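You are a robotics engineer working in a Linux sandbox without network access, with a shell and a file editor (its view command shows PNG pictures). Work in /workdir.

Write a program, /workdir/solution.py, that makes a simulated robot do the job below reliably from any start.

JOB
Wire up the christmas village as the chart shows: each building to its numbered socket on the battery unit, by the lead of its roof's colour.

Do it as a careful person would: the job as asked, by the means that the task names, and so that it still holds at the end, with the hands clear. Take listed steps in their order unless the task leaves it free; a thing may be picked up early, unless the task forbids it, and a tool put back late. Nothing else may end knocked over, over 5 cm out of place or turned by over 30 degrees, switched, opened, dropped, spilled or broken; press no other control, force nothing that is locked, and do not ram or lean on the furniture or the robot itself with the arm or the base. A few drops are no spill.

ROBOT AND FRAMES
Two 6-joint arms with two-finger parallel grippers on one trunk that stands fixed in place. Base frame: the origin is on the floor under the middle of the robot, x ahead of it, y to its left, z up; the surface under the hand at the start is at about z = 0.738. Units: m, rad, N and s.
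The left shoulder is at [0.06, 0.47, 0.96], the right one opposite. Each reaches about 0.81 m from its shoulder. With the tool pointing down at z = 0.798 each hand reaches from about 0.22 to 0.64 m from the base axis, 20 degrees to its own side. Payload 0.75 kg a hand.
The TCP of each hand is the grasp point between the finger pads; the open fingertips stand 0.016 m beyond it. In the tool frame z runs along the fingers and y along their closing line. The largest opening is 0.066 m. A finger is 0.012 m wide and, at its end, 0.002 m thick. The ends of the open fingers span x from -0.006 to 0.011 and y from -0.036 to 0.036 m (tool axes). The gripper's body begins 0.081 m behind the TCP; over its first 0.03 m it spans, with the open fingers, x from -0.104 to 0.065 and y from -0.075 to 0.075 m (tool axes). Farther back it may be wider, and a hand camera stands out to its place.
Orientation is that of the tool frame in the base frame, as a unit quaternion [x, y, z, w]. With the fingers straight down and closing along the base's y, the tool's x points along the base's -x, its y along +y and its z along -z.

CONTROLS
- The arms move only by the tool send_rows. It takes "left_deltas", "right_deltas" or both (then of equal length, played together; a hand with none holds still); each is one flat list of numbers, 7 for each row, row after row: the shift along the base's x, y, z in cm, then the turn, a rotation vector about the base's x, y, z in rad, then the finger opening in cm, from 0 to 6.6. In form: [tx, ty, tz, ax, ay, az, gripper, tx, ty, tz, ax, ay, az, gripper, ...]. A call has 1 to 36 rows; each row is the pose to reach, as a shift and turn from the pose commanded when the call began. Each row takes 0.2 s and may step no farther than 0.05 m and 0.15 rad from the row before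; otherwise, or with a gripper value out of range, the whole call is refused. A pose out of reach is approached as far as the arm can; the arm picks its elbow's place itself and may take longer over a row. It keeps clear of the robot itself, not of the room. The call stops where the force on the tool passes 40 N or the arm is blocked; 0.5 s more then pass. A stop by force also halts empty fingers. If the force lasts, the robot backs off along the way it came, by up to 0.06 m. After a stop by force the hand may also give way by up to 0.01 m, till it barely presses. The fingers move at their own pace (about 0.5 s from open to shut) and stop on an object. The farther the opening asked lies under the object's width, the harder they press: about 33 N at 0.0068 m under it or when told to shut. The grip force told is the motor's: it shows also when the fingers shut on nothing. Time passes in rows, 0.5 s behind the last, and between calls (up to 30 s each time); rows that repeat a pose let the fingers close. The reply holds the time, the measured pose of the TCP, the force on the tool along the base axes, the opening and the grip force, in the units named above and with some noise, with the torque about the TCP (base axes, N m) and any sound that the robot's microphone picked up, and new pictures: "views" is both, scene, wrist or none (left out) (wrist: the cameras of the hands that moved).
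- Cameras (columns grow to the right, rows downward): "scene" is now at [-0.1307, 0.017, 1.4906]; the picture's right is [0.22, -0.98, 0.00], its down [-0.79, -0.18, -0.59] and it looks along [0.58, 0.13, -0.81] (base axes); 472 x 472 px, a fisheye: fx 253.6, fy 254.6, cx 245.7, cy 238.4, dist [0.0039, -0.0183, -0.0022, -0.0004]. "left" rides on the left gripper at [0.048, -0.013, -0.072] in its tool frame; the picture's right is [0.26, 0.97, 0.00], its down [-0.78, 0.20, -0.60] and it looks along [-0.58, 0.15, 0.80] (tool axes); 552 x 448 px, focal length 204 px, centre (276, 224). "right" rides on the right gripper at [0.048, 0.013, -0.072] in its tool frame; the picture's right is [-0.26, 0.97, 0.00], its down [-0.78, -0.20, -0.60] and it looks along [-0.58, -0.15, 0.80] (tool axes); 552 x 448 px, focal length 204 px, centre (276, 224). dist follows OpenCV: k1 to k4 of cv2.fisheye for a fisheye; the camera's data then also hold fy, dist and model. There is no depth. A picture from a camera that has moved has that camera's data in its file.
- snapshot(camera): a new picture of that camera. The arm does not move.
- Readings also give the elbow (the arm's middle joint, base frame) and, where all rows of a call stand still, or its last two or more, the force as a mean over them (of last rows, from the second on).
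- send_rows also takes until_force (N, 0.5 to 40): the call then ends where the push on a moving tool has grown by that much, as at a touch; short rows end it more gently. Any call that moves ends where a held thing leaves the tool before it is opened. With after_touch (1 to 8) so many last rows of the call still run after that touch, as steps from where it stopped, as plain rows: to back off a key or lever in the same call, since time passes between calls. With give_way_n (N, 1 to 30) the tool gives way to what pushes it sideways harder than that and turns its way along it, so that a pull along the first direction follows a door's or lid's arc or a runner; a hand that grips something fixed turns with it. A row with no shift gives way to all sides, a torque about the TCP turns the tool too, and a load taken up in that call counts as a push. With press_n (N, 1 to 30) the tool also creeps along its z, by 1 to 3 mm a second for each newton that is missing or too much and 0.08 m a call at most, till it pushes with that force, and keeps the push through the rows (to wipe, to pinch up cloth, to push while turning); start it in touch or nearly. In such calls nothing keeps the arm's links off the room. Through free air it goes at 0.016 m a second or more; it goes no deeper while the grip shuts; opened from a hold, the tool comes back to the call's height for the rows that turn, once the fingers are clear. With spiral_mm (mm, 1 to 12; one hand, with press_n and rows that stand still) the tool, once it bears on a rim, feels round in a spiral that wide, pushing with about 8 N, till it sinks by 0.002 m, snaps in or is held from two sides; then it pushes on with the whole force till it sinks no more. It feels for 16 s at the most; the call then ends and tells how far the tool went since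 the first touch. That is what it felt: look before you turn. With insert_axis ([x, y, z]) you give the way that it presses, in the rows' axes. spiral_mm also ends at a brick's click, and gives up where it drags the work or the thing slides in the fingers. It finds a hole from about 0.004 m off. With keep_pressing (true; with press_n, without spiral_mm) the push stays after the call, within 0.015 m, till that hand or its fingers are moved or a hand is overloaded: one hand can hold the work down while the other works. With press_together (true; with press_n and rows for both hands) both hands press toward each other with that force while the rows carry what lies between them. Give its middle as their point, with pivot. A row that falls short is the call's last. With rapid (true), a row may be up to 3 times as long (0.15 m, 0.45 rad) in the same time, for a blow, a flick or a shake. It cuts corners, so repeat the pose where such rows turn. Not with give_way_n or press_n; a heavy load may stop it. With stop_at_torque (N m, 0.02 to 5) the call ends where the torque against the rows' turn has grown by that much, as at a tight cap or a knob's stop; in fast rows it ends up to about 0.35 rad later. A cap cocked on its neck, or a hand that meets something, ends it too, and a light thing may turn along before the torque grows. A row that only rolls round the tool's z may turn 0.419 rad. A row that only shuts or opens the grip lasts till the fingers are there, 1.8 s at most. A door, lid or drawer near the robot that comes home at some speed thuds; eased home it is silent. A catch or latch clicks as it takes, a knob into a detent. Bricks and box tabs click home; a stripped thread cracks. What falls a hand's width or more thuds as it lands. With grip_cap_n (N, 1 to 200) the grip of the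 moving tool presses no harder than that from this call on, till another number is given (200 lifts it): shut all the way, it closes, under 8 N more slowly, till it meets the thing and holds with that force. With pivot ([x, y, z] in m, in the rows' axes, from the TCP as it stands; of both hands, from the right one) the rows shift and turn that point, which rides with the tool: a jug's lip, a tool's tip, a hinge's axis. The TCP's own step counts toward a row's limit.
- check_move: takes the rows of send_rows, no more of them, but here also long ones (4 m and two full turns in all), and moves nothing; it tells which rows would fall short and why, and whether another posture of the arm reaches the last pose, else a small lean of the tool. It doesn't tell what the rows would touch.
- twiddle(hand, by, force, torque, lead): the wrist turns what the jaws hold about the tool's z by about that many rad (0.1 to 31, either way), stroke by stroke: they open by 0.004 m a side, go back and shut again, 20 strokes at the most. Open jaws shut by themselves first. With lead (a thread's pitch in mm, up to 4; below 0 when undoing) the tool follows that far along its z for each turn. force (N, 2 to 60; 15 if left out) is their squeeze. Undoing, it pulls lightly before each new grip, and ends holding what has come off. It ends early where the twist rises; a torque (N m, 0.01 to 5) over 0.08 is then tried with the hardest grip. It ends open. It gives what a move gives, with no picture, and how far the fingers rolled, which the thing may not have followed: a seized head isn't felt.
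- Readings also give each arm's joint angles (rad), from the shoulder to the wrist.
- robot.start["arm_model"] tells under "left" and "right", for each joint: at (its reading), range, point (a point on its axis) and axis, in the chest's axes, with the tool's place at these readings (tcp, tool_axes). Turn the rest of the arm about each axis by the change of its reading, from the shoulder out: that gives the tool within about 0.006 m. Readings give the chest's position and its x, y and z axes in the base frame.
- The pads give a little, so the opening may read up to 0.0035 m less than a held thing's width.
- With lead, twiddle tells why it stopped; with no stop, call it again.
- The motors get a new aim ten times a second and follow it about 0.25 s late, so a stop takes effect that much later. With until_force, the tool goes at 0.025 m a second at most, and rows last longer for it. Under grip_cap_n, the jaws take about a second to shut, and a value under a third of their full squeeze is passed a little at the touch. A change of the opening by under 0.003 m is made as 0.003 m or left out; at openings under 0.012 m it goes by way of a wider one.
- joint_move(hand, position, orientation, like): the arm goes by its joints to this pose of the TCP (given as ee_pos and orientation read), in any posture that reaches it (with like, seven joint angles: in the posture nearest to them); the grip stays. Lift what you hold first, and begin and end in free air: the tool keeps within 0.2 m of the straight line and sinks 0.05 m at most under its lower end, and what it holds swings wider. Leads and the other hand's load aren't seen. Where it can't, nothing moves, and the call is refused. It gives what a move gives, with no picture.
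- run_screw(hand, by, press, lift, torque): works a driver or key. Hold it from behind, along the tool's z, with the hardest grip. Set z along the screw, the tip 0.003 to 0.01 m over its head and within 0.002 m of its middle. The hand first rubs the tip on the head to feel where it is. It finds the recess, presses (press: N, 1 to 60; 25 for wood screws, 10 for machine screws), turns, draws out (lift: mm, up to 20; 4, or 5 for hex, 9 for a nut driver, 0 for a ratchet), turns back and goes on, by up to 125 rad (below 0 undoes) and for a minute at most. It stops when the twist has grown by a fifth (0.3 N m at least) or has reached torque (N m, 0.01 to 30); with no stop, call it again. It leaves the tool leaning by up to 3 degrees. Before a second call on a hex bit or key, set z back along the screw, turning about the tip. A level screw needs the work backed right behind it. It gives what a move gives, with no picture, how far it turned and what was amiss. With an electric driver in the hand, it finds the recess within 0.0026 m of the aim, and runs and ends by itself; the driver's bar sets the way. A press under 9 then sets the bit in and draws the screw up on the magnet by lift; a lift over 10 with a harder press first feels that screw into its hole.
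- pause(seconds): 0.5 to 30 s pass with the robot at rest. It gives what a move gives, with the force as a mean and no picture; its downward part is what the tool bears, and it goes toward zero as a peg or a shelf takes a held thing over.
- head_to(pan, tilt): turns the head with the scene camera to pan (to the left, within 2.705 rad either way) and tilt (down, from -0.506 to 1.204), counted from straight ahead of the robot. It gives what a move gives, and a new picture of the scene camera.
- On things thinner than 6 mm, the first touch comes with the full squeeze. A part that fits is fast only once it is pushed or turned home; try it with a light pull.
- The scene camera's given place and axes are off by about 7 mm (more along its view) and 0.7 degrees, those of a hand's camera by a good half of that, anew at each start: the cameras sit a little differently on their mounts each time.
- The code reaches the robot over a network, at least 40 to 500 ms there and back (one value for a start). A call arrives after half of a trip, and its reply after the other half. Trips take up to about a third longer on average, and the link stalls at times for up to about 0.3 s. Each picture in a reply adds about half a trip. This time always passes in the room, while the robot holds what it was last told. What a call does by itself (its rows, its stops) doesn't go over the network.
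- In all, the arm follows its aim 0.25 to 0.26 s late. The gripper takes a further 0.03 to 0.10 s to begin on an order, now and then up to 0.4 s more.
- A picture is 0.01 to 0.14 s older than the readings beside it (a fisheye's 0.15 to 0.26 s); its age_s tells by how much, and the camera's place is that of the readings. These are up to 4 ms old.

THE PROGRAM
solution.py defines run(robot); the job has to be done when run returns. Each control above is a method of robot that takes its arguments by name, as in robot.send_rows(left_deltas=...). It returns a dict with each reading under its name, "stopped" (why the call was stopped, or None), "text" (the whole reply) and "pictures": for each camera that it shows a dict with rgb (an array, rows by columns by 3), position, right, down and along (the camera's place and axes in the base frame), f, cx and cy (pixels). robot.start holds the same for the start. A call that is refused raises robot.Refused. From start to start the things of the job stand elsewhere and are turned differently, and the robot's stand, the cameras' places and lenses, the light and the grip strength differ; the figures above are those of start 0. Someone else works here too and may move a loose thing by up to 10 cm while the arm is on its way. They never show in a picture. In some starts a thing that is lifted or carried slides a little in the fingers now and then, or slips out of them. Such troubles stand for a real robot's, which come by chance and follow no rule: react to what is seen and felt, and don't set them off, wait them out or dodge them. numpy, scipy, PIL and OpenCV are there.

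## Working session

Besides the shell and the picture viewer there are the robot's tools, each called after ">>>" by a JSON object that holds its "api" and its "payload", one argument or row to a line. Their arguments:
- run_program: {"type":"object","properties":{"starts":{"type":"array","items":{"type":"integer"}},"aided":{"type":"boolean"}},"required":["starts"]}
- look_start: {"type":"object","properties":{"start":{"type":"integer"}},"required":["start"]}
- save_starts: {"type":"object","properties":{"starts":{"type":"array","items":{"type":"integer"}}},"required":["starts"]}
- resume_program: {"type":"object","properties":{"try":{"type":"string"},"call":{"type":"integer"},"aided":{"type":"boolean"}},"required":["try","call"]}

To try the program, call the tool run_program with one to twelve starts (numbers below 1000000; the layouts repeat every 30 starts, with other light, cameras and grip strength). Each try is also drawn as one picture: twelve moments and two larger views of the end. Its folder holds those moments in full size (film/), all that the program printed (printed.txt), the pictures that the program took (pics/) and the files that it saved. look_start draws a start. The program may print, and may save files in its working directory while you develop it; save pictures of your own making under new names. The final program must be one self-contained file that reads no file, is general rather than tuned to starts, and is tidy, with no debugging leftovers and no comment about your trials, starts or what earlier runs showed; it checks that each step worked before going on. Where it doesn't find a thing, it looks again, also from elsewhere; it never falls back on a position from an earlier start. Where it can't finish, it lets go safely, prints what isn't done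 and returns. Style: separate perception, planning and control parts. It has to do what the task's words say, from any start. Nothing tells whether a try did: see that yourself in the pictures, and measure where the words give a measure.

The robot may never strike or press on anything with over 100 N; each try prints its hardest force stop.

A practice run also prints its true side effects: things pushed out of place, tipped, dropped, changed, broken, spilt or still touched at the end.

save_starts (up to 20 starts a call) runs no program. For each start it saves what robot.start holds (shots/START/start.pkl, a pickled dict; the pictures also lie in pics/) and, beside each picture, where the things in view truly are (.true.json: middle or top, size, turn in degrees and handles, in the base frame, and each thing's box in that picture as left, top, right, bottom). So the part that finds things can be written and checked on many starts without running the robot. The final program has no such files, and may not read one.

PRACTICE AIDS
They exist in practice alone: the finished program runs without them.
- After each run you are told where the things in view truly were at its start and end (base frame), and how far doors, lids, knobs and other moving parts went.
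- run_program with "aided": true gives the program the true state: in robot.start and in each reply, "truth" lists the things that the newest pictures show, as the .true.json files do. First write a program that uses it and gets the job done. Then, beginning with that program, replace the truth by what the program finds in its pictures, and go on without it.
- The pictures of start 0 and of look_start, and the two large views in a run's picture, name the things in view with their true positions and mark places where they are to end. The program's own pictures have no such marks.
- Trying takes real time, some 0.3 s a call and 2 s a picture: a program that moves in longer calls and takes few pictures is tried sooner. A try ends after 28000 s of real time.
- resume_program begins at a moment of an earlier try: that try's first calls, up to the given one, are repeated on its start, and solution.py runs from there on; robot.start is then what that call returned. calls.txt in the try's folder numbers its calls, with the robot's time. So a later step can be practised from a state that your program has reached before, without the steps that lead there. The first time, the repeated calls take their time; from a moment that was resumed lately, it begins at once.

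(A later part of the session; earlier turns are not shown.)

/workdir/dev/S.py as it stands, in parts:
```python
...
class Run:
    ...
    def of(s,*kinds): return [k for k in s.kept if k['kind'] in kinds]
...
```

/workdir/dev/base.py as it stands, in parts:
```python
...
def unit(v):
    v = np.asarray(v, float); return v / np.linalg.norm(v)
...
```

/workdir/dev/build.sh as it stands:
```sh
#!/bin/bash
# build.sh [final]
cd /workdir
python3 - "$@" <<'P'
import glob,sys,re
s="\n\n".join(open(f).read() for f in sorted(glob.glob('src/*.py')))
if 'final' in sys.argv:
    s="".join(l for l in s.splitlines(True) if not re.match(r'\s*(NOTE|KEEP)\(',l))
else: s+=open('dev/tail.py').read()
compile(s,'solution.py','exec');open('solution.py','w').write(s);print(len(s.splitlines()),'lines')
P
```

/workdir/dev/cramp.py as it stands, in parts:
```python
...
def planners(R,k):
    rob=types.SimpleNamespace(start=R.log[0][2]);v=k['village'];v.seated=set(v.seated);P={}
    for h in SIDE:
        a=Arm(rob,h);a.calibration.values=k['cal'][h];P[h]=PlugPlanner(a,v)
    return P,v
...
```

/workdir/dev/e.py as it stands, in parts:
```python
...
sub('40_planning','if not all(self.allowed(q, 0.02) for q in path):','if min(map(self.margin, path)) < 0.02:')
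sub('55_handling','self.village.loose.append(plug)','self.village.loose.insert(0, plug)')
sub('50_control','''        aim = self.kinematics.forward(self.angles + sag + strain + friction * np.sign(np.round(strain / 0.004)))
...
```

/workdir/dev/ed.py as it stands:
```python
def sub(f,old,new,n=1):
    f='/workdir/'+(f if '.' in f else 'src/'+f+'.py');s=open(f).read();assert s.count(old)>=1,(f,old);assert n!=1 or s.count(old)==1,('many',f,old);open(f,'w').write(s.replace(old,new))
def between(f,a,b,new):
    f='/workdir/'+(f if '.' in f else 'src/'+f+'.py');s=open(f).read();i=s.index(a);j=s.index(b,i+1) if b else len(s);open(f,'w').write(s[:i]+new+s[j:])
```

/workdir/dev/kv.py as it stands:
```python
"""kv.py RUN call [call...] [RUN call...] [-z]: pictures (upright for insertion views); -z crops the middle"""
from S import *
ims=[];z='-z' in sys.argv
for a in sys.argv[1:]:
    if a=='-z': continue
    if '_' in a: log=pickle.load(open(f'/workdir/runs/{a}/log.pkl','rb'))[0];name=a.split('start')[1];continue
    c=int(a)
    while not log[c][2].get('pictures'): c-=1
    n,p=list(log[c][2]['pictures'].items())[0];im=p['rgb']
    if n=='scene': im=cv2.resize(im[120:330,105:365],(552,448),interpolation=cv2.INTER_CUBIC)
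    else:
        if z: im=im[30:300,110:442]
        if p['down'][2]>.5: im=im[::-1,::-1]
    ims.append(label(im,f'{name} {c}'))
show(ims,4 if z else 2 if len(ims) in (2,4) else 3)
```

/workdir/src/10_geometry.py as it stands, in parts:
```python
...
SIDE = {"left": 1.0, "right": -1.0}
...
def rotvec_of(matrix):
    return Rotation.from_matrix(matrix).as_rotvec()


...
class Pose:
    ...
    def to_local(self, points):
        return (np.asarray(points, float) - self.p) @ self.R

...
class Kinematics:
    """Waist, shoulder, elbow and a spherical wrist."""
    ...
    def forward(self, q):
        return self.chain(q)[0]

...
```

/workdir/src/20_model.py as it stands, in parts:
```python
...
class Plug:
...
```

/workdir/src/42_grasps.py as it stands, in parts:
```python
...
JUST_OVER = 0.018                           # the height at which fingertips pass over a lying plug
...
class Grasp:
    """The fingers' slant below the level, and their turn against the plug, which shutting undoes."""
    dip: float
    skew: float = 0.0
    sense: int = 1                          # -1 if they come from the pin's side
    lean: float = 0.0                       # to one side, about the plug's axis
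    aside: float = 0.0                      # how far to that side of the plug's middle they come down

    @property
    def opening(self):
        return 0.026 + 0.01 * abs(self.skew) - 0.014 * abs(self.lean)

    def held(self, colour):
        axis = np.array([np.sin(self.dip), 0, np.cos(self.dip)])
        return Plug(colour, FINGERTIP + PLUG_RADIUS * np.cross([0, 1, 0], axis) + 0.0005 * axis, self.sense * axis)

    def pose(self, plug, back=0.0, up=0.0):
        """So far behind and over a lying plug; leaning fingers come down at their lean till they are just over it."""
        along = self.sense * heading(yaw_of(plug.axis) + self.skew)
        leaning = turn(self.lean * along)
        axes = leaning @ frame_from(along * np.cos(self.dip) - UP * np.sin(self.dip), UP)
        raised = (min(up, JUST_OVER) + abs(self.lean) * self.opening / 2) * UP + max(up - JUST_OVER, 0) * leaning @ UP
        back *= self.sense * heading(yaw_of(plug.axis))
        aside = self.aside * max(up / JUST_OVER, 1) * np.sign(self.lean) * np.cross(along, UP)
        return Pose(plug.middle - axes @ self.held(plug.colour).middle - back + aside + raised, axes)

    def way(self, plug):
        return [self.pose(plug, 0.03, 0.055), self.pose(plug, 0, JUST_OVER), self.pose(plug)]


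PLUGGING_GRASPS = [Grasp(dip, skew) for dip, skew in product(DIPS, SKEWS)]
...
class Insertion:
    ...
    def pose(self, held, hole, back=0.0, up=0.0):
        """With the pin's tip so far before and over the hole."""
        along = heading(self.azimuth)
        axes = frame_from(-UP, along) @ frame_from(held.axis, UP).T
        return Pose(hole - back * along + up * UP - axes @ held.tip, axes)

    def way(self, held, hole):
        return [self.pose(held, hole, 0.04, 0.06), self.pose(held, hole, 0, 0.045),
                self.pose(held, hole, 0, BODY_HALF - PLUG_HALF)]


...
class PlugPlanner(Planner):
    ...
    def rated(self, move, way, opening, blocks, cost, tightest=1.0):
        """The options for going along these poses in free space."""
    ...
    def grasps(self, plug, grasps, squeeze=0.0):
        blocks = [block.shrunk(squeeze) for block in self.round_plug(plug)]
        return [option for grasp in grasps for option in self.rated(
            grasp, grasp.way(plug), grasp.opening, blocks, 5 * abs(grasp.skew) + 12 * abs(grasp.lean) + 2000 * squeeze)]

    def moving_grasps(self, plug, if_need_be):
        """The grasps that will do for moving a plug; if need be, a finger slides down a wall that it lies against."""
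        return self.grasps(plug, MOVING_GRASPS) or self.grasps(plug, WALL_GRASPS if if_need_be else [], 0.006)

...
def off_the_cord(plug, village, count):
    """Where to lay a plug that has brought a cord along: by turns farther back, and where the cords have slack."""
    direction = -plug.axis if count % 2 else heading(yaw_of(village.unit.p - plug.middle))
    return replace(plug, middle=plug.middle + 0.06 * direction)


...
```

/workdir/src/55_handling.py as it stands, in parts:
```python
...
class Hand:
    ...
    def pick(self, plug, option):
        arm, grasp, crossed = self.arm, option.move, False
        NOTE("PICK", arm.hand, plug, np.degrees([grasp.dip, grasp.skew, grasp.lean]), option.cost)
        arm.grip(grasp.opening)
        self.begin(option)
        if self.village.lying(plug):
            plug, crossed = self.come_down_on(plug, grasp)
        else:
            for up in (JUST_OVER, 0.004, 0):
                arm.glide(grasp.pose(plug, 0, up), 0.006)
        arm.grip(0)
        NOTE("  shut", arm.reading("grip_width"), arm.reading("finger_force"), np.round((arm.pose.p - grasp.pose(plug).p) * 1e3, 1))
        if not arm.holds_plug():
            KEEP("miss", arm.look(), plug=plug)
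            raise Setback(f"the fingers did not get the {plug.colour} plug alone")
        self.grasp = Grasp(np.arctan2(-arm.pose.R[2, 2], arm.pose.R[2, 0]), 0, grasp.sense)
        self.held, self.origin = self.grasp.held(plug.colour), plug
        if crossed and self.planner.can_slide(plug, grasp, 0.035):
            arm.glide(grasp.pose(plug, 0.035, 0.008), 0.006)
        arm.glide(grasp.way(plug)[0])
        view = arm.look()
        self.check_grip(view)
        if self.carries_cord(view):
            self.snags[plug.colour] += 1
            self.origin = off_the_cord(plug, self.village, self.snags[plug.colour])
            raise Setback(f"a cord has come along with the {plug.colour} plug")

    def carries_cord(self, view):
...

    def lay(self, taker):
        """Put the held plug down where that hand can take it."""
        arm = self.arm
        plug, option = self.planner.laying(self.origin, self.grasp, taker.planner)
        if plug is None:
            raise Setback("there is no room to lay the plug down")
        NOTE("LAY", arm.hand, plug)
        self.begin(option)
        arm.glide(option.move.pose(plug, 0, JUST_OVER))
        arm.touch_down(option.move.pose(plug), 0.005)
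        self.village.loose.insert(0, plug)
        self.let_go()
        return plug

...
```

View /workdir/dev/v/a.png

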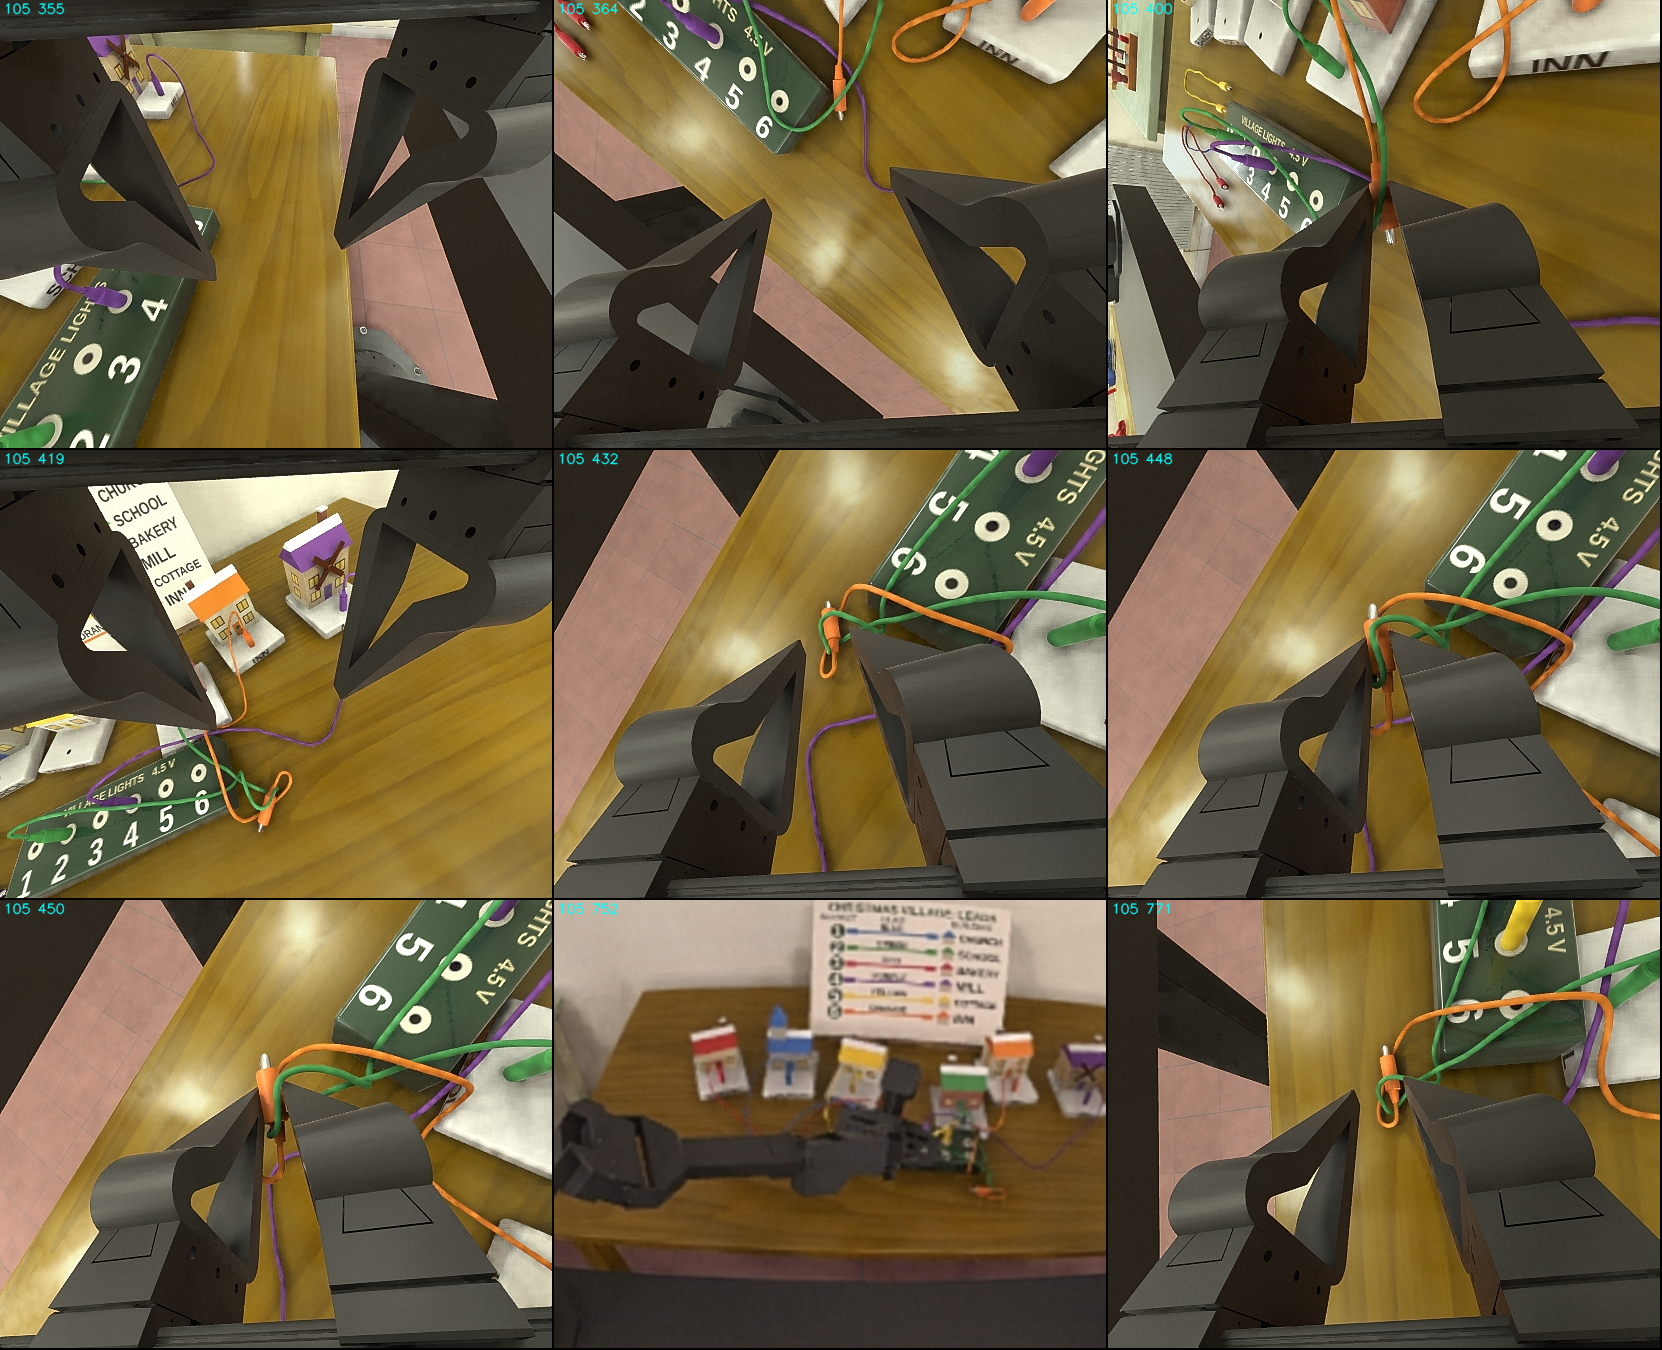

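```bash
cd /workdir/dev; sed -n '/^\[391 None\] PICK/,/^\[41[0-9] /p' ../runs/052_start105/notes.txt | cut -c1-130 | grep -v "PICK\|raised"; grep -n -A3 "^def effort" ../src/10_geometry.py; sed -n '/def laying/,/return best/p' ../src/42_grasps.py; sed -n 75,90p ../src/40_planning.py; python - <<'P'
import glob,re,numpy as np
# wrist roll between the pick and the lay / insert
L=[];I=[]
for f in sorted(glob.glob('/workdir/runs/0[345]*/notes.txt')):
    last=None;mode=None
    for l in open(f):
        m=re.search(r' go (\w+) \d+ \[(.*)\]',l)
        if m:
            q=np.array(m.group(2).split(),float)
            if mode=='LAY' and last is not None: L.append((round(q[5]-last[5]),f.split('/')[-2]))
            if mode=='shut' and last is not None: I.append(round(q[5]-last[5]))
            last=q;mode=None
        elif ' LAY ' in l: mode='LAY'
        elif ' shut ' in l: mode='shut'
print(len(L),sorted(abs(x[0]) for x in L)[::3],[x for x in L if abs(x[0])>170]);print(len(I),np.percentile(np.abs(I),[50,75,90,95,99,100]))
P
```

```text
[394 628.3]  go right 3 [  6.  27. 116.  82.  39.  88.]
[395 631.1]   glide [  8.4  39.1 -33.3] [ 0.2 -0.7  0.1] [-1.75, -0.4, 1.41] 
[396 632.6]   glide [ -0.2   0.7 -14.1] [-0.2  1.1  0.1] [-1.72, -0.42, 1.26] 
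[397 633.8]   glide [ 0.2 -1.1 -4.1] [0.7 0.3 0.1] [0.66, 0.52, 1.01] 
[398 635.1]   shut 0.0104 23.2 [ 0.3  0.1 -0.2]
[399 637.3]   glide [ -6.6 -40.3  52. ] [-0.7  0.  -1.3] [1.68, 0.37, -2.04] 
[400 None]   held [0.4 0.  9.1] -132.2 0.45
[401 638.7]   glide [-14.5  -1.1  18.4] [-0.8  0.8  0.3] [2.31, 0.33, -1.49] 
[402 None]   SUSPECT 38
[402 None]   then 33
[402 None] SETBACK orange lead at the battery unit a cord has come along with the orange plug
[402 None] LAY right Plug(colour='orange', middle=array([ 0.4141, -0.2724,  0.7566]), axis=array([-0.8693,  0.4944,  0.    ]), sco
[405 655.0]  go right 5 [ 54.  24. 121. -61.  50. -49.]
[406 656.7]   glide [ 26.1 -13.1 -37.2] [0.2 0.3 0.5] [-1.58, -0.99, 1.51] 
[407 658.3]   glide [ -0.2  -0.3 -13.5] [2.9 2.6 4. ] [-0.32, -0.96, 6.61] 
[408 659.8]   glide [-2.9 -2.6 -3. ] [1.9 1.3 2.6] [1.95, 1.64, 7.19] 
[412 665.6]   glide [-29.8  16.3  61.7] [ 0.6 -0.8 -0.5] [1.0, 1.61, -1.41] 
    def laying(self, origin, grasp, taker):
        """How to lay the held plug near its origin, best so that the other planner's arm (or this) can take it."""
        root, best = origin.middle - 0.12 * origin.axis, (np.inf, None, None)
        for place, toil in self.free_places(origin):
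            for bend in np.radians(sorted(range(-160, 181, 20), key=abs)):
                if toil + 1.5 * abs(bend) + 1 > best[0]:
                    break
                plug, sprung = (Plug(origin.colour, place, heading(yaw_of(place - root) + share * bend), 1.0)
                                for share in (1, 0.8))
                for option in self.grasps(plug, [grasp]):
                    taking = min((other.cost for other in taker.grasps(sprung, PLUGGING_GRASPS[:1])), default=20)
                    cost = toil + 1.5 * abs(bend) + option.cost + taking
                    best = min(best, (cost, plug, option), key=lambda entry: entry[0])
        return best[1:]
                              for place, wrist in ends if height > place[2] + 0.01), goal]
            path = [q for a, b in zip(stops, stops[1:]) for q in self.legs(a, b, stray * share)]
            swept = np.vstack([np.linspace(a, b, 2 + int(effort(a, b) / 0.12)) for a, b in zip([start] + path, path)])
            clearance = min(self.clearance(q, opening, blocks) for q in swept[1:])
            if min(map(self.margin, path)) < 0.02:
                continue
            if clearance >= wanted:
                return path
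            best = max(best, (clearance, path), key=lambda option: option[0])
        return best[1] if best[0] > min(0, wanted) else None

    def rest_posture(self):
        """Fingers down, close before the shoulder: clear of the table, the other arm and the head's view."""
        place = self.kinematics.shoulder + [0.24, 0.03 * SIDE[self.arm.hand], 0.09]
        return self.kinematics.postures(Pose(place, frame_from(-UP, -heading(0))))[0]

58 [0, 2, 4, 6, 7, 9, 15, 21, 22, 37, 49, 63, 71, 88, 115, 130, 137, 175, 207, 285] [(245, '037_start84'), (285, '041_start114'), (207, '041_start94'), (207, '047_start105'), (273, '047_start110'), (-184, '047_start99'), (175, '052_start105')]
512 [ 57.    70.    91.9  143.   181.89 281.  ]
```

```bash
cd /workdir/dev; python - <<'P'
import glob,re,numpy as np
for f in sorted(glob.glob('/workdir/runs/0[345]*/notes.txt')):
    T=open(f).read()
    if 'come along' not in T: continue
    col=re.search(r'come along with the (\w+)',T).group(1);out=[]
    for l in T.splitlines():
        m=re.search(r"(PICK|LAY) \w+ Plug\(colour='(\w+)', middle=array\(\[(.*?)\]\), axis=array\(\[(.*?)\]\).*?\)( \[.*?\])?",l)
        if m:
            cur=m.group(2);p=np.array(m.group(3).split(','),float);a=np.array(m.group(4).split(','),float)
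            out.append((cur,f"{m.group(1)[0]}({p[0]*100:.0f},{p[1]*100:.0f},{np.degrees(np.arctan2(a[1],a[0])):.0f})"))
        elif 'SETBACK' in l: out.append((cur,'SNAG' if 'come along' in l else 'x'))
        elif 'SHOVEL' in l: out.append((cur,'sh'))
        elif 'INSERT' in l: out.append((cur,'IN'))
    for c in set(re.findall(r'come along with the (\w+)',T)): print(f.split('/')[-2],c,*[o for k,o in out if k==c])
P
```

```text
032_start62 orange P(48,-11,92) sh SNAG L(49,-16,93) P(49,-16,94) sh IN P(44,-11,90) IN
032_start81 orange P(45,-20,78) sh SNAG L(42,-25,82) P(41,-21,72) sh SNAG L(38,-27,75) P(42,-25,78) IN P(40,-27,117) sh IN
032_start97 orange P(27,-20,79) IN P(31,-20,113) SNAG L(33,-25,111) P(33,-24,128) sh IN
041_start106 green P(28,-20,95) IN P(46,-20,-27) SNAG L(37,-20,-55) P(38,-19,-58) sh IN
041_start116 green P(32,-19,-180) SNAG L(36,-19,-177) P(33,-20,-164) IN P(43,-15,-159) L(40,-15,117) P(39,-14,145) IN
047_start103 red P(41,31,-111) sh SNAG L(42,37,-113) P(42,37,-113) SNAG L(44,43,-118) P(44,43,-118) sh SNAG L(48,41,-105) P(48,41,-98) sh IN IN P(35,33,-100) IN
047_start107 orange P(40,-31,64) sh SNAG L(37,-38,64) P(38,-37,66) IN P(35,-27,114) IN
052_start105 orange P(39,-16,110) IN x P(50,-25,-141) SNAG L(41,-27,150) P(41,-26,132) sh SNAG L(37,-21,90) P(38,-23,95) sh x P(38,-20,94) sh x P(39,-19,97) sh x
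```

```bash
cd /workdir/dev; python - <<'P'
from cramp import *
R=Run('052_start105');k=[k for k in R.of('inspect') if k['call']==391][0];P,v=planners(R,k)
plug=Plug('orange',np.array([.5036,-.2485,.762]),unit(np.array([-0.7341,-0.5888,-0.3382])),.8);print(v.unit.to_local(plug.middle)*1e3)
for h in P:
    print(h,[(round(float(o.cost),1),*np.degrees([o.move.dip,o.move.skew,o.move.lean]).round().astype(int).tolist(),o.move.sense) for o in sorted(P[h].moving_grasps(plug,True),key=lambda o:o.cost)])
P
grep -h PICK ../runs/048*/notes.txt | cut -c1-200; grep -h "held" ../runs/04[17]*/notes.txt | awk '{print ($(NF-1)<0)?"rev":"fwd"}' | sort | uniq -c
```

```text
[  39.97 -133.37  -24.56]
left []
right [(17.0, 48, 0, 24, -1), (17.0, 66, 0, 24, -1), (17.0, 84, 0, 24, -1), (18.3, 48, 13, 24, -1), (18.7, 48, -13, 24, -1), (18.7, 66, -13, 24, -1), (18.7, 84, -13, 24, -1), (18.7, 66, 13, 24, -1), (19.1, 84, 13, 24, -1), (20.2, 48, 26, 24, -1), (20.3, 84, -26, 24, -1), (21.0, 66, 26, 24, -1), (21.3, 66, -26, 24, -1), (21.6, 48, -26, 24, -1), (21.6, 84, 26, 24, -1)]
[14 None] PICK right Plug(colour='orange', middle=array([ 0.5035, -0.2468,  0.7566]), axis=array([-0.7331, -0.6801,  0.    ]), score=0.0) [48.  0. 18.] 19.20192241648281
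[46 None] PICK right Plug(colour='orange', middle=array([ 0.4276, -0.2703,  0.7566]), axis=array([-0.9915,  0.1304,  0.    ]), score=0.0) [ 53. -13.   0.] 4.0815553464287735
   1191 fwd
     12 rev
```

```bash
cd /workdir/dev; python - <<'P'
from ed import *
f='42_grasps'
sub(f,'''    def way(self, plug):
        return [self.pose(plug, 0.03, 0.055), self.pose(plug, 0, JUST_OVER), self.pose(plug)]
''','''    def way(self, plug):
        """Down to a plug; it is lifted by the same way, never pin first, as the pin would hook cords."""
        return [self.pose(plug, 0.03 * max(self.sense, 0), 0.055), self.pose(plug, 0, JUST_OVER), self.pose(plug)]
''')
sub(f,'''    def held(self, colour):
''','''    @property
    def cost(self):
        return 5 * abs(self.skew) + 12 * abs(self.lean) + (1 - self.sense) * np.cos(self.dip)

    def held(self, colour):
''')
sub(f,'''        return [option for grasp in grasps for option in self.rated(
            grasp, grasp.way(plug), grasp.opening, blocks, 5 * abs(grasp.skew) + 12 * abs(grasp.lean) + 2000 * squeeze)]
''','''        return [option for grasp in grasps
                for option in self.rated(grasp, grasp.way(plug), grasp.opening, blocks, grasp.cost + 2000 * squeeze)]
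''')
P
python wall.py | grep -o "[^ ]*NONE" | tr '\n' ' '; python resume.py 052_start105 367 "village.buildings={c:f for c,f in village.buildings.items()}
job.hands['right'].recover()
import types
globals()['working_order']=lambda v:[End('orange',True)]
job.wire_up();job.clear_hands();print(End('orange',True) in village.seated)"
```

```text
uB-0.08:NONE uB0:NONE uB-0.08:NONE uB0:NONE uB0.08:NONE uB0:NONE uB0.08:NONE 2320 lines
```

>>> {"api": "resume_program", "payload": {
  "try": "052_start105",
  "call": 367
}}

```text
start 105: the program ran to its end; ended at 1086 s after 341 calls; force stops 0; side effects: none; picture: runs/053_start105/film.png
truly, at the start (base frame, m): red lead middle [0.388, 0.23, 0.75]; red plug middle [0.343, 0.077, 0.752], turned 172.0 degrees; red plug middle [0.38, 0.071, 0.752], turned 177.0 degrees; blue lead middle [0.426, 0.218, 0.748]; blue plug middle [0.426, 0.075, 0.752], turned -179.0 degrees; blue plug middle [0.463, 0.079, 0.752], turned -173.0 degrees; yellow lead middle [0.523, 0.261, 0.748]; yellow plug middle [0.499, 0.119, 0.752], turned 178.0 degrees; yellow plug middle [0.536, 0.118, 0.752], turned 178.0 degrees; green lead middle [0.313, -0.431, 0.748]; green plug middle [0.34, -0.289, 0.752], turned -18.0 degrees; green plug middle [0.375, -0.3, 0.752], turned -18.0 degrees; orange lead middle [0.403, -0.302, 0.75]; orange plug middle [0.337, -0.178, 0.752], turned 23.0 degrees; orange plug middle [0.372, -0.163, 0.752], turned 23.0 degrees; purple lead middle [0.454, -0.454, 0.748]
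truly, at the end (base frame, m): red lead middle [0.388, 0.23, 0.75]; red plug middle [0.343, 0.077, 0.752], turned 172.0 degrees; red plug middle [0.38, 0.071, 0.752], turned 177.0 degrees; blue lead middle [0.426, 0.218, 0.748]; blue plug middle [0.426, 0.075, 0.752], turned -179.0 degrees; blue plug middle [0.463, 0.079, 0.752], turned -173.0 degrees; yellow lead middle [0.523, 0.261, 0.748]; yellow plug middle [0.499, 0.119, 0.752], turned 178.0 degrees; yellow plug middle [0.536, 0.118, 0.752], turned 178.0 degrees; green lead middle [0.425, -0.171, 0.792]; orange lead middle [0.486, -0.256, 0.784]; orange plug middle [0.361, -0.173, 0.755], turned 154.0 degrees; orange plug middle [0.614, -0.337, 0.779], turned -44.0 degrees; purple lead middle [0.492, -0.346, 0.78]; purple plug middle [0.46, -0.135, 0.796], turned 82.0 degrees; purple plug middle [0.587, -0.487, 0.778], turned 70.0 degrees
False
```

```bash
cd /workdir; cp dev/final_049.py solution.py; grep "PICK\|SETBACK\|INSERT\|shut\|LAY\|then\|SHOVEL" runs/053_start105/notes.txt | sed 's/Plug(colour=//; s/middle=array//; s/axis=array//; s/, score=[0-9.]*)//; s/orange lead at the battery unit//' | cut -c1-120 | head -24; cd dev; c=$(grep " held " ../runs/053_start105/notes.txt | head -1 | sed 's/^\[\([0-9]*\).*/\1/'); d=$(grep "PICK" ../runs/053_start105/notes.txt | sed -n 2p | sed 's/^\[\([0-9]*\).*/\1/'); python kv.py 053_start105 $((c-12)) $((c-9)) $c $((c+2)) $((d-3)) $((d+4))
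```

```text
[12 None] SETBACK  the plug or its socket is out of reach
[31 None] PICK right 'orange', ([ 0.5033, -0.2481,  0.7629]), ([-0.7548, -0.5627, -0.3369]) [84.  0. 24.] 17.37551745639
[38 644.1]   shut 0.0104 22.5 [-0.4  0.6 -0.3]
[42 None]   then 47
[42 None] SETBACK  a cord has come along with the orange plug
[42 None] LAY right 'orange', ([ 0.4541, -0.2724,  0.7566]), ([-0.4094,  0.9124,  0.    ])
[68 None] PICK right 'orange', ([ 0.4618, -0.2707,  0.7566]), ([-0.1821,  0.9833,  0.    ]) [48.  0.  0.] 1.822813906776
[72 None]   SHOVEL 0.012 [-1.3  2.7  0. ] 0.22 [-56. -53. -50. -37. -34. -31. -28.   2.   5.  19.  22.  25.  28.  43.  4
[83 723.7]   shut 0.0106 22.8 [ 1.8 -0.6  1. ]
[88 None]   then 155
[88 None] SETBACK  a cord has come along with the orange plug
[88 None] LAY right 'orange', ([ 0.3941, -0.2524,  0.7566]), ([-0.5554,  0.8316,  0.    ])
[116 None] PICK right 'orange', ([ 0.4032, -0.2577,  0.7566]), ([-0.3966,  0.918 ,  0.    ]) [48.  0.  0.] 1.76616896791
[120 None]   SHOVEL 0.004 [-1.3  1.6  0. ] 0.78 [-39. -36. -33. -29.   9.  12.  15.  18.  21.  24.  27.  30.  36.  39.]
[132 794.8]   shut 0.0112 23.2 [1.1 0.2 0.2]
[137 None]   then 56
[137 None] SETBACK  a cord has come along with the orange plug
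[137 None] LAY right 'orange', ([ 0.4141, -0.3124,  0.7566]), ([-0.5102,  0.8601,  0.    ])
[164 None] PICK right 'orange', ([ 0.4186, -0.3095,  0.7566]), ([-0.4685,  0.8834,  0.    ]) [48.  0.  0.] 1.85812251282
[168 None]   SHOVEL 0.004 [-1.1  1.2  0. ] 0.88 [-39. -36. -33. -30.  17.  20.  23.  26.  29.  41.  44.  50.]
[180 862.4]   shut 0.0108 23.2 [ 0.9 -0.9  0.4]
[183 None] INSERT  [ 0.4663 -0.2121  0.7866] -16 0.04386490844928604
[295 None] SETBACK  the plug did not stay in its socket
[314 None] PICK right 'orange', ([ 0.465 , -0.2231,  0.7926]), ([-0.7029,  0.7113,  0.    ]) [48.  0.  0.] 5.62437882936
```

View /workdir/dev/v/a.png

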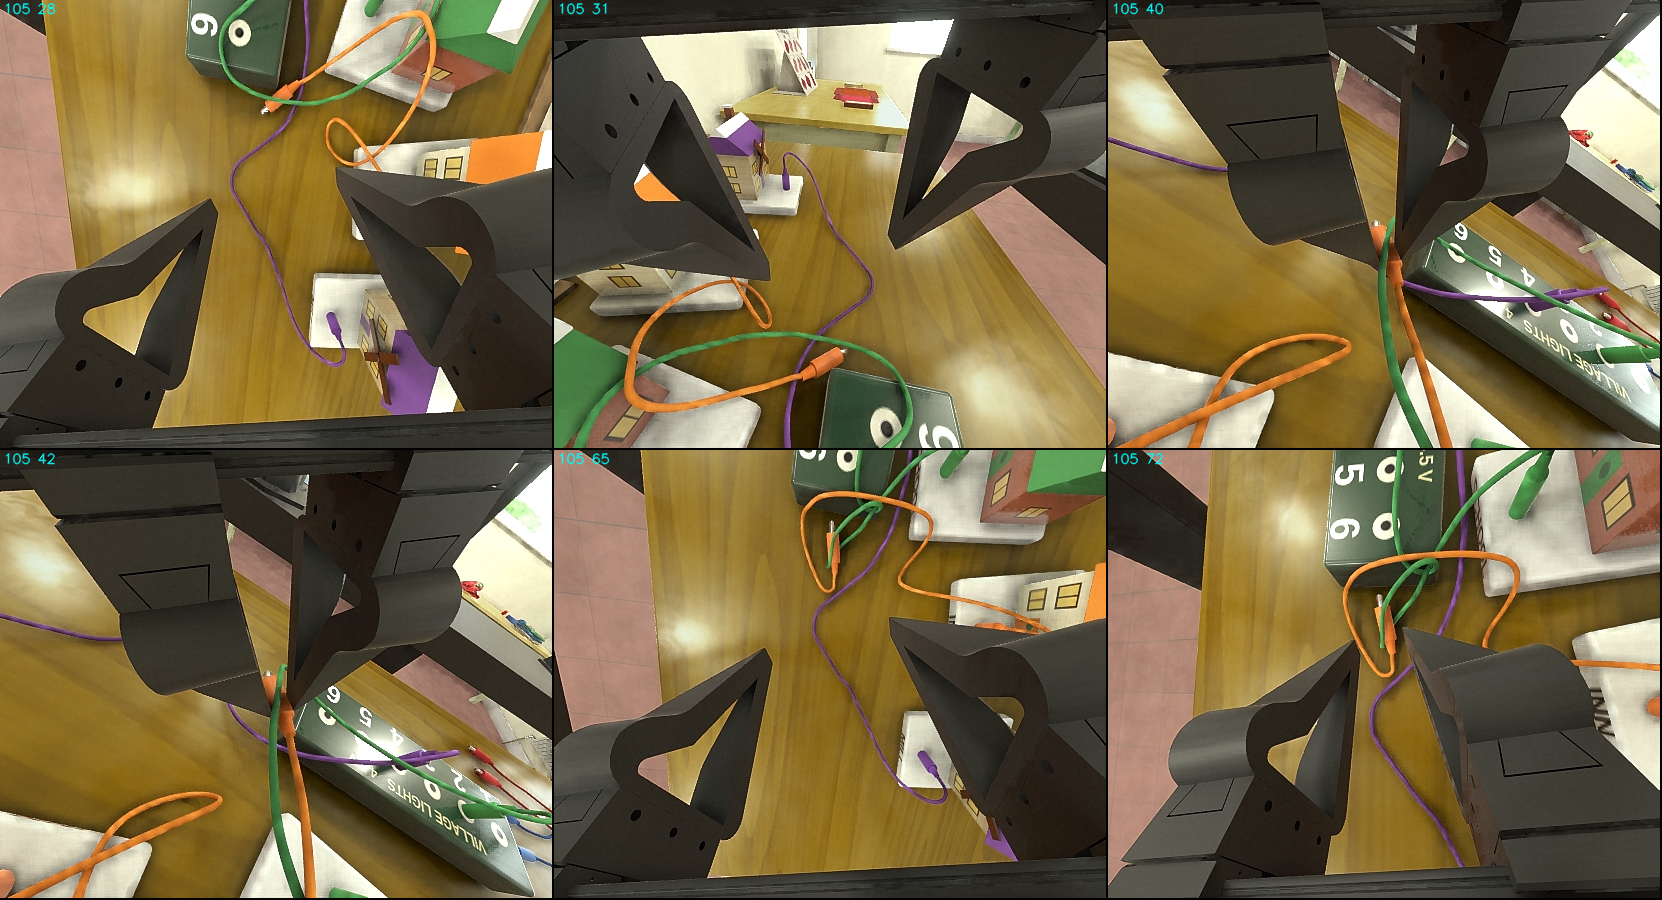

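```bash
cd /workdir/dev; grep -n -A3 "^def effort" ../src/*.py; python - <<'P'
from S import *
import re
s0=pickle.load(open('/workdir/shots/0/start.pkl','rb'));K={h:Kinematics(h,s0['arm_model'][h],s0['chest position']) for h in SIDE}
def wind(k,a,b):
    Rs=[k.forward(q).R for q in np.linspace(a,b,7)];return sum(rotvec_of(y@x.T)[2] for x,y in zip(Rs,Rs[1:]))
L=[];I=[]
for f in sorted(glob.glob('/workdir/runs/0[345]*/notes.txt')):
    last=None;mode=None
    for l in open(f):
        m=re.search(r' go (\w+) \d+ \[(.*)\]',l)
        if m:
            q=np.radians(np.array(m.group(2).split(),float))
            if mode and last is not None: (L if mode=='LAY' else I).append((round(np.degrees(wind(K[m.group(1)],last,q))),f.split('/')[-2]))
            last=q;mode=None
        elif ' LAY ' in l: mode='LAY'
        elif ' shut ' in l: mode='shut'
print(len(L),[x for x in L if abs(x[0])>150]);print(len(I),np.percentile([abs(x[0]) for x in I],[50,75,90,95,99,100]))
P
```

```text
../src/40_planning.py:118:def effort(a, b):
../src/40_planning.py-119-    """About how long it takes from one posture to another."""
../src/40_planning.py-120-    return float(np.linalg.norm((a - b) * [2, 2, 2, 1, 1, 1]))
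../src/40_planning.py-121-
62 [(190, '032_start62'), (-181, '037_start84'), (273, '037_start84'), (-183, '041_start114'), (288, '041_start114'), (-179, '041_start91'), (209, '041_start94'), (239, '047_start103'), (204, '047_start105'), (289, '047_start110'), (184, '047_start122'), (-255, '047_start127'), (283, '048_start105'), (286, '052_start105'), (200, '052_start105'), (254, '053_start105')]
513 [ 77.    89.   100.   107.   128.88 180.  ]
```

```bash
cd /workdir/dev; python - <<'P'
from ed import *
f='42_grasps'
sub(f,'''    def laying(self, origin, grasp, taker):
        """How to lay the held plug near its origin, best so that the other planner's arm (or this) can take it."""
''','''    def taking_cost(self, plug):
        return min((option.cost for option in self.grasps(plug, PLUGGING_GRASPS[:1])), default=20)

    def winding_cost(self, posture):
        """A hand that turns far round the vertical on its way to a posture winds up the held plug's cord."""
        axes = [self.kinematics.forward(q).R for q in np.linspace(self.arm.posture, posture, 7)]
        return 3 * max(abs(sum(rotvec_of(b @ a.T)[2] for a, b in zip(axes, axes[1:]))) - 2, 0)

    def laying(self, origin, grasp, taker):
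        """How to lay the held plug near its origin; with a taker, best so that this planner's arm can plug it in."""
''')
sub(f,'''                    taking = min((other.cost for other in taker.grasps(sprung, PLUGGING_GRASPS[:1])), default=20)
                    cost = toil + 1.5 * abs(bend) + option.cost + taking
''','''                    taking = taker.taking_cost(sprung) if taker else 0
                    cost = toil + 1.5 * abs(bend) + option.cost + self.winding_cost(option.posture) + taking
''')
sub(f,"with a taker, best so that this planner's arm can plug it in.","with a taker, best so that the taker's arm can plug it in.")
f='55_handling'
sub(f,'''            self.origin = off_the_cord(plug, self.village, self.snags[plug.colour])
''','''            self.origin = off_the_cord(plug, self.village, self.snags[plug.colour])
            self.lay()
''')
sub(f,'''    def lay(self, taker):
        """Put the held plug down where that hand can take it."""
''','''    def lay(self, taker=None):
        """Put the held plug down: turned so that this hand can take it, if one is given."""
''')
sub(f,"self.planner.laying(self.origin, self.grasp, taker.planner)","self.planner.laying(self.origin, self.grasp, taker and taker.planner)")
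P
python resume.py 052_start105 367 "job.hands['right'].recover()
globals()['working_order']=lambda v:[End('orange',True)]
job.wire_up();job.clear_hands();print(End('orange',True) in village.seated)"
```

```text
2329 lines
```

>>> {"api": "resume_program", "payload": {
  "try": "052_start105",
  "call": 367
}}

```text
start 105: the program ran to its end; ended at 822 s after 149 calls; force stops 0; side effects: none; picture: runs/054_start105/film.png
truly, at the start (base frame, m): red lead middle [0.388, 0.23, 0.75]; red plug middle [0.343, 0.077, 0.752], turned 172.0 degrees; red plug middle [0.38, 0.071, 0.752], turned 177.0 degrees; blue lead middle [0.426, 0.218, 0.748]; blue plug middle [0.426, 0.075, 0.752], turned -179.0 degrees; blue plug middle [0.463, 0.079, 0.752], turned -173.0 degrees; yellow lead middle [0.523, 0.261, 0.748]; yellow plug middle [0.499, 0.119, 0.752], turned 178.0 degrees; yellow plug middle [0.536, 0.118, 0.752], turned 178.0 degrees; green lead middle [0.313, -0.431, 0.748]; green plug middle [0.34, -0.289, 0.752], turned -18.0 degrees; green plug middle [0.375, -0.3, 0.752], turned -18.0 degrees; orange lead middle [0.403, -0.302, 0.75]; orange plug middle [0.337, -0.178, 0.752], turned 23.0 degrees; orange plug middle [0.372, -0.163, 0.752], turned 23.0 degrees; purple lead middle [0.454, -0.454, 0.748]
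truly, at the end (base frame, m): red lead middle [0.388, 0.23, 0.75]; blue lead middle [0.426, 0.218, 0.748]; blue plug middle [0.426, 0.075, 0.752], turned -179.0 degrees; blue plug middle [0.463, 0.079, 0.752], turned -173.0 degrees; yellow lead middle [0.523, 0.261, 0.748]; yellow plug middle [0.499, 0.119, 0.752], turned 178.0 degrees; green lead middle [0.508, -0.192, 0.806]; green plug middle [0.572, -0.177, 0.778], turned 67.0 degrees; orange lead middle [0.587, -0.283, 0.79]; orange plug middle [0.495, -0.238, 0.757], turned -49.0 degrees; purple lead middle [0.509, -0.331, 0.777]; purple plug middle [0.46, -0.132, 0.796], turned 82.0 degrees; model mill middle [0.627, -0.485, 0.811], turned -86.0 degrees
False
```

```bash
cd /workdir; cp dev/final_049.py solution.py; grep "PICK\|SETBACK\|INSERT\|shut\|LAY\|then\|SHOVEL\|INSPECT" runs/054_start105/notes.txt | sed 's/Plug(colour=//; s/middle=array//; s/axis=array//; s/, score=[0-9.]*)//; s/orange lead at the battery unit//' | cut -c1-125 | head -20; cd dev; python kv.py -z 054_start105 $(grep INSPECT ../runs/054_start105/notes.txt | sed 's/^\[\([0-9]*\).*/\1/' | awk 'NR==2||NR==3{print $1-7, $1-3}')
```

```text
[12 None] SETBACK  the plug or its socket is out of reach
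[31 None] INSPECT 3 [ 0.5044 -0.2467  0.7566] 'orange', ([ 0.5038, -0.2478,  0.7609]), ([-0.7915, -0.5876, -0.1678])
[31 None] PICK right 'orange', ([ 0.5038, -0.2478,  0.7566]), ([-0.8029, -0.5961,  0.    ]) [84.  0. 24.] 17.409863941612873
[35 None]   SHOVEL 0.028 [-1.9  2.7  0. ] 0.37 [-19. -16. -13. -10.  -3.   2.   5.   8.  14.  17.  20.  36.  39.]
[47 653.6]   shut 0.0 18.3 [ 0.2 -8.7 -3.6]
[48 None] SETBACK  the fingers did not get the orange plug alone
[67 None] INSPECT 3 [ 0.4998 -0.2334  0.7566] 'orange', ([ 0.4994, -0.2345,  0.7619]), ([-0.8743, -0.3678, -0.3167])
[67 None] SETBACK  the plug or its socket is out of reach
[91 None] INSPECT 3 [ 0.4998 -0.2334  0.7566] 'orange', ([ 0.4992, -0.2345,  0.7616]), ([-0.8795, -0.3545, -0.3176])
[91 None] SETBACK  the plug or its socket is out of reach
[115 None] INSPECT 3 [ 0.4998 -0.2335  0.7566] 'orange', ([ 0.4993, -0.2346,  0.7609]), ([-0.871 , -0.3656, -0.3281])
[115 None] SETBACK  the plug or its socket is out of reach
[139 None] INSPECT 3 [ 0.4998 -0.2339  0.7566] 'orange', ([ 0.4994, -0.2345,  0.7618]), ([-0.8802, -0.3813, -0.2824])
[139 None] PICK right 'orange', ([ 0.4994, -0.2345,  0.7926]), ([-0.9176, -0.3975,  0.    ]) [84. 13.  0.] 1.343520940331621
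[143 None] SETBACK  the orange plug is not where it was seen
```

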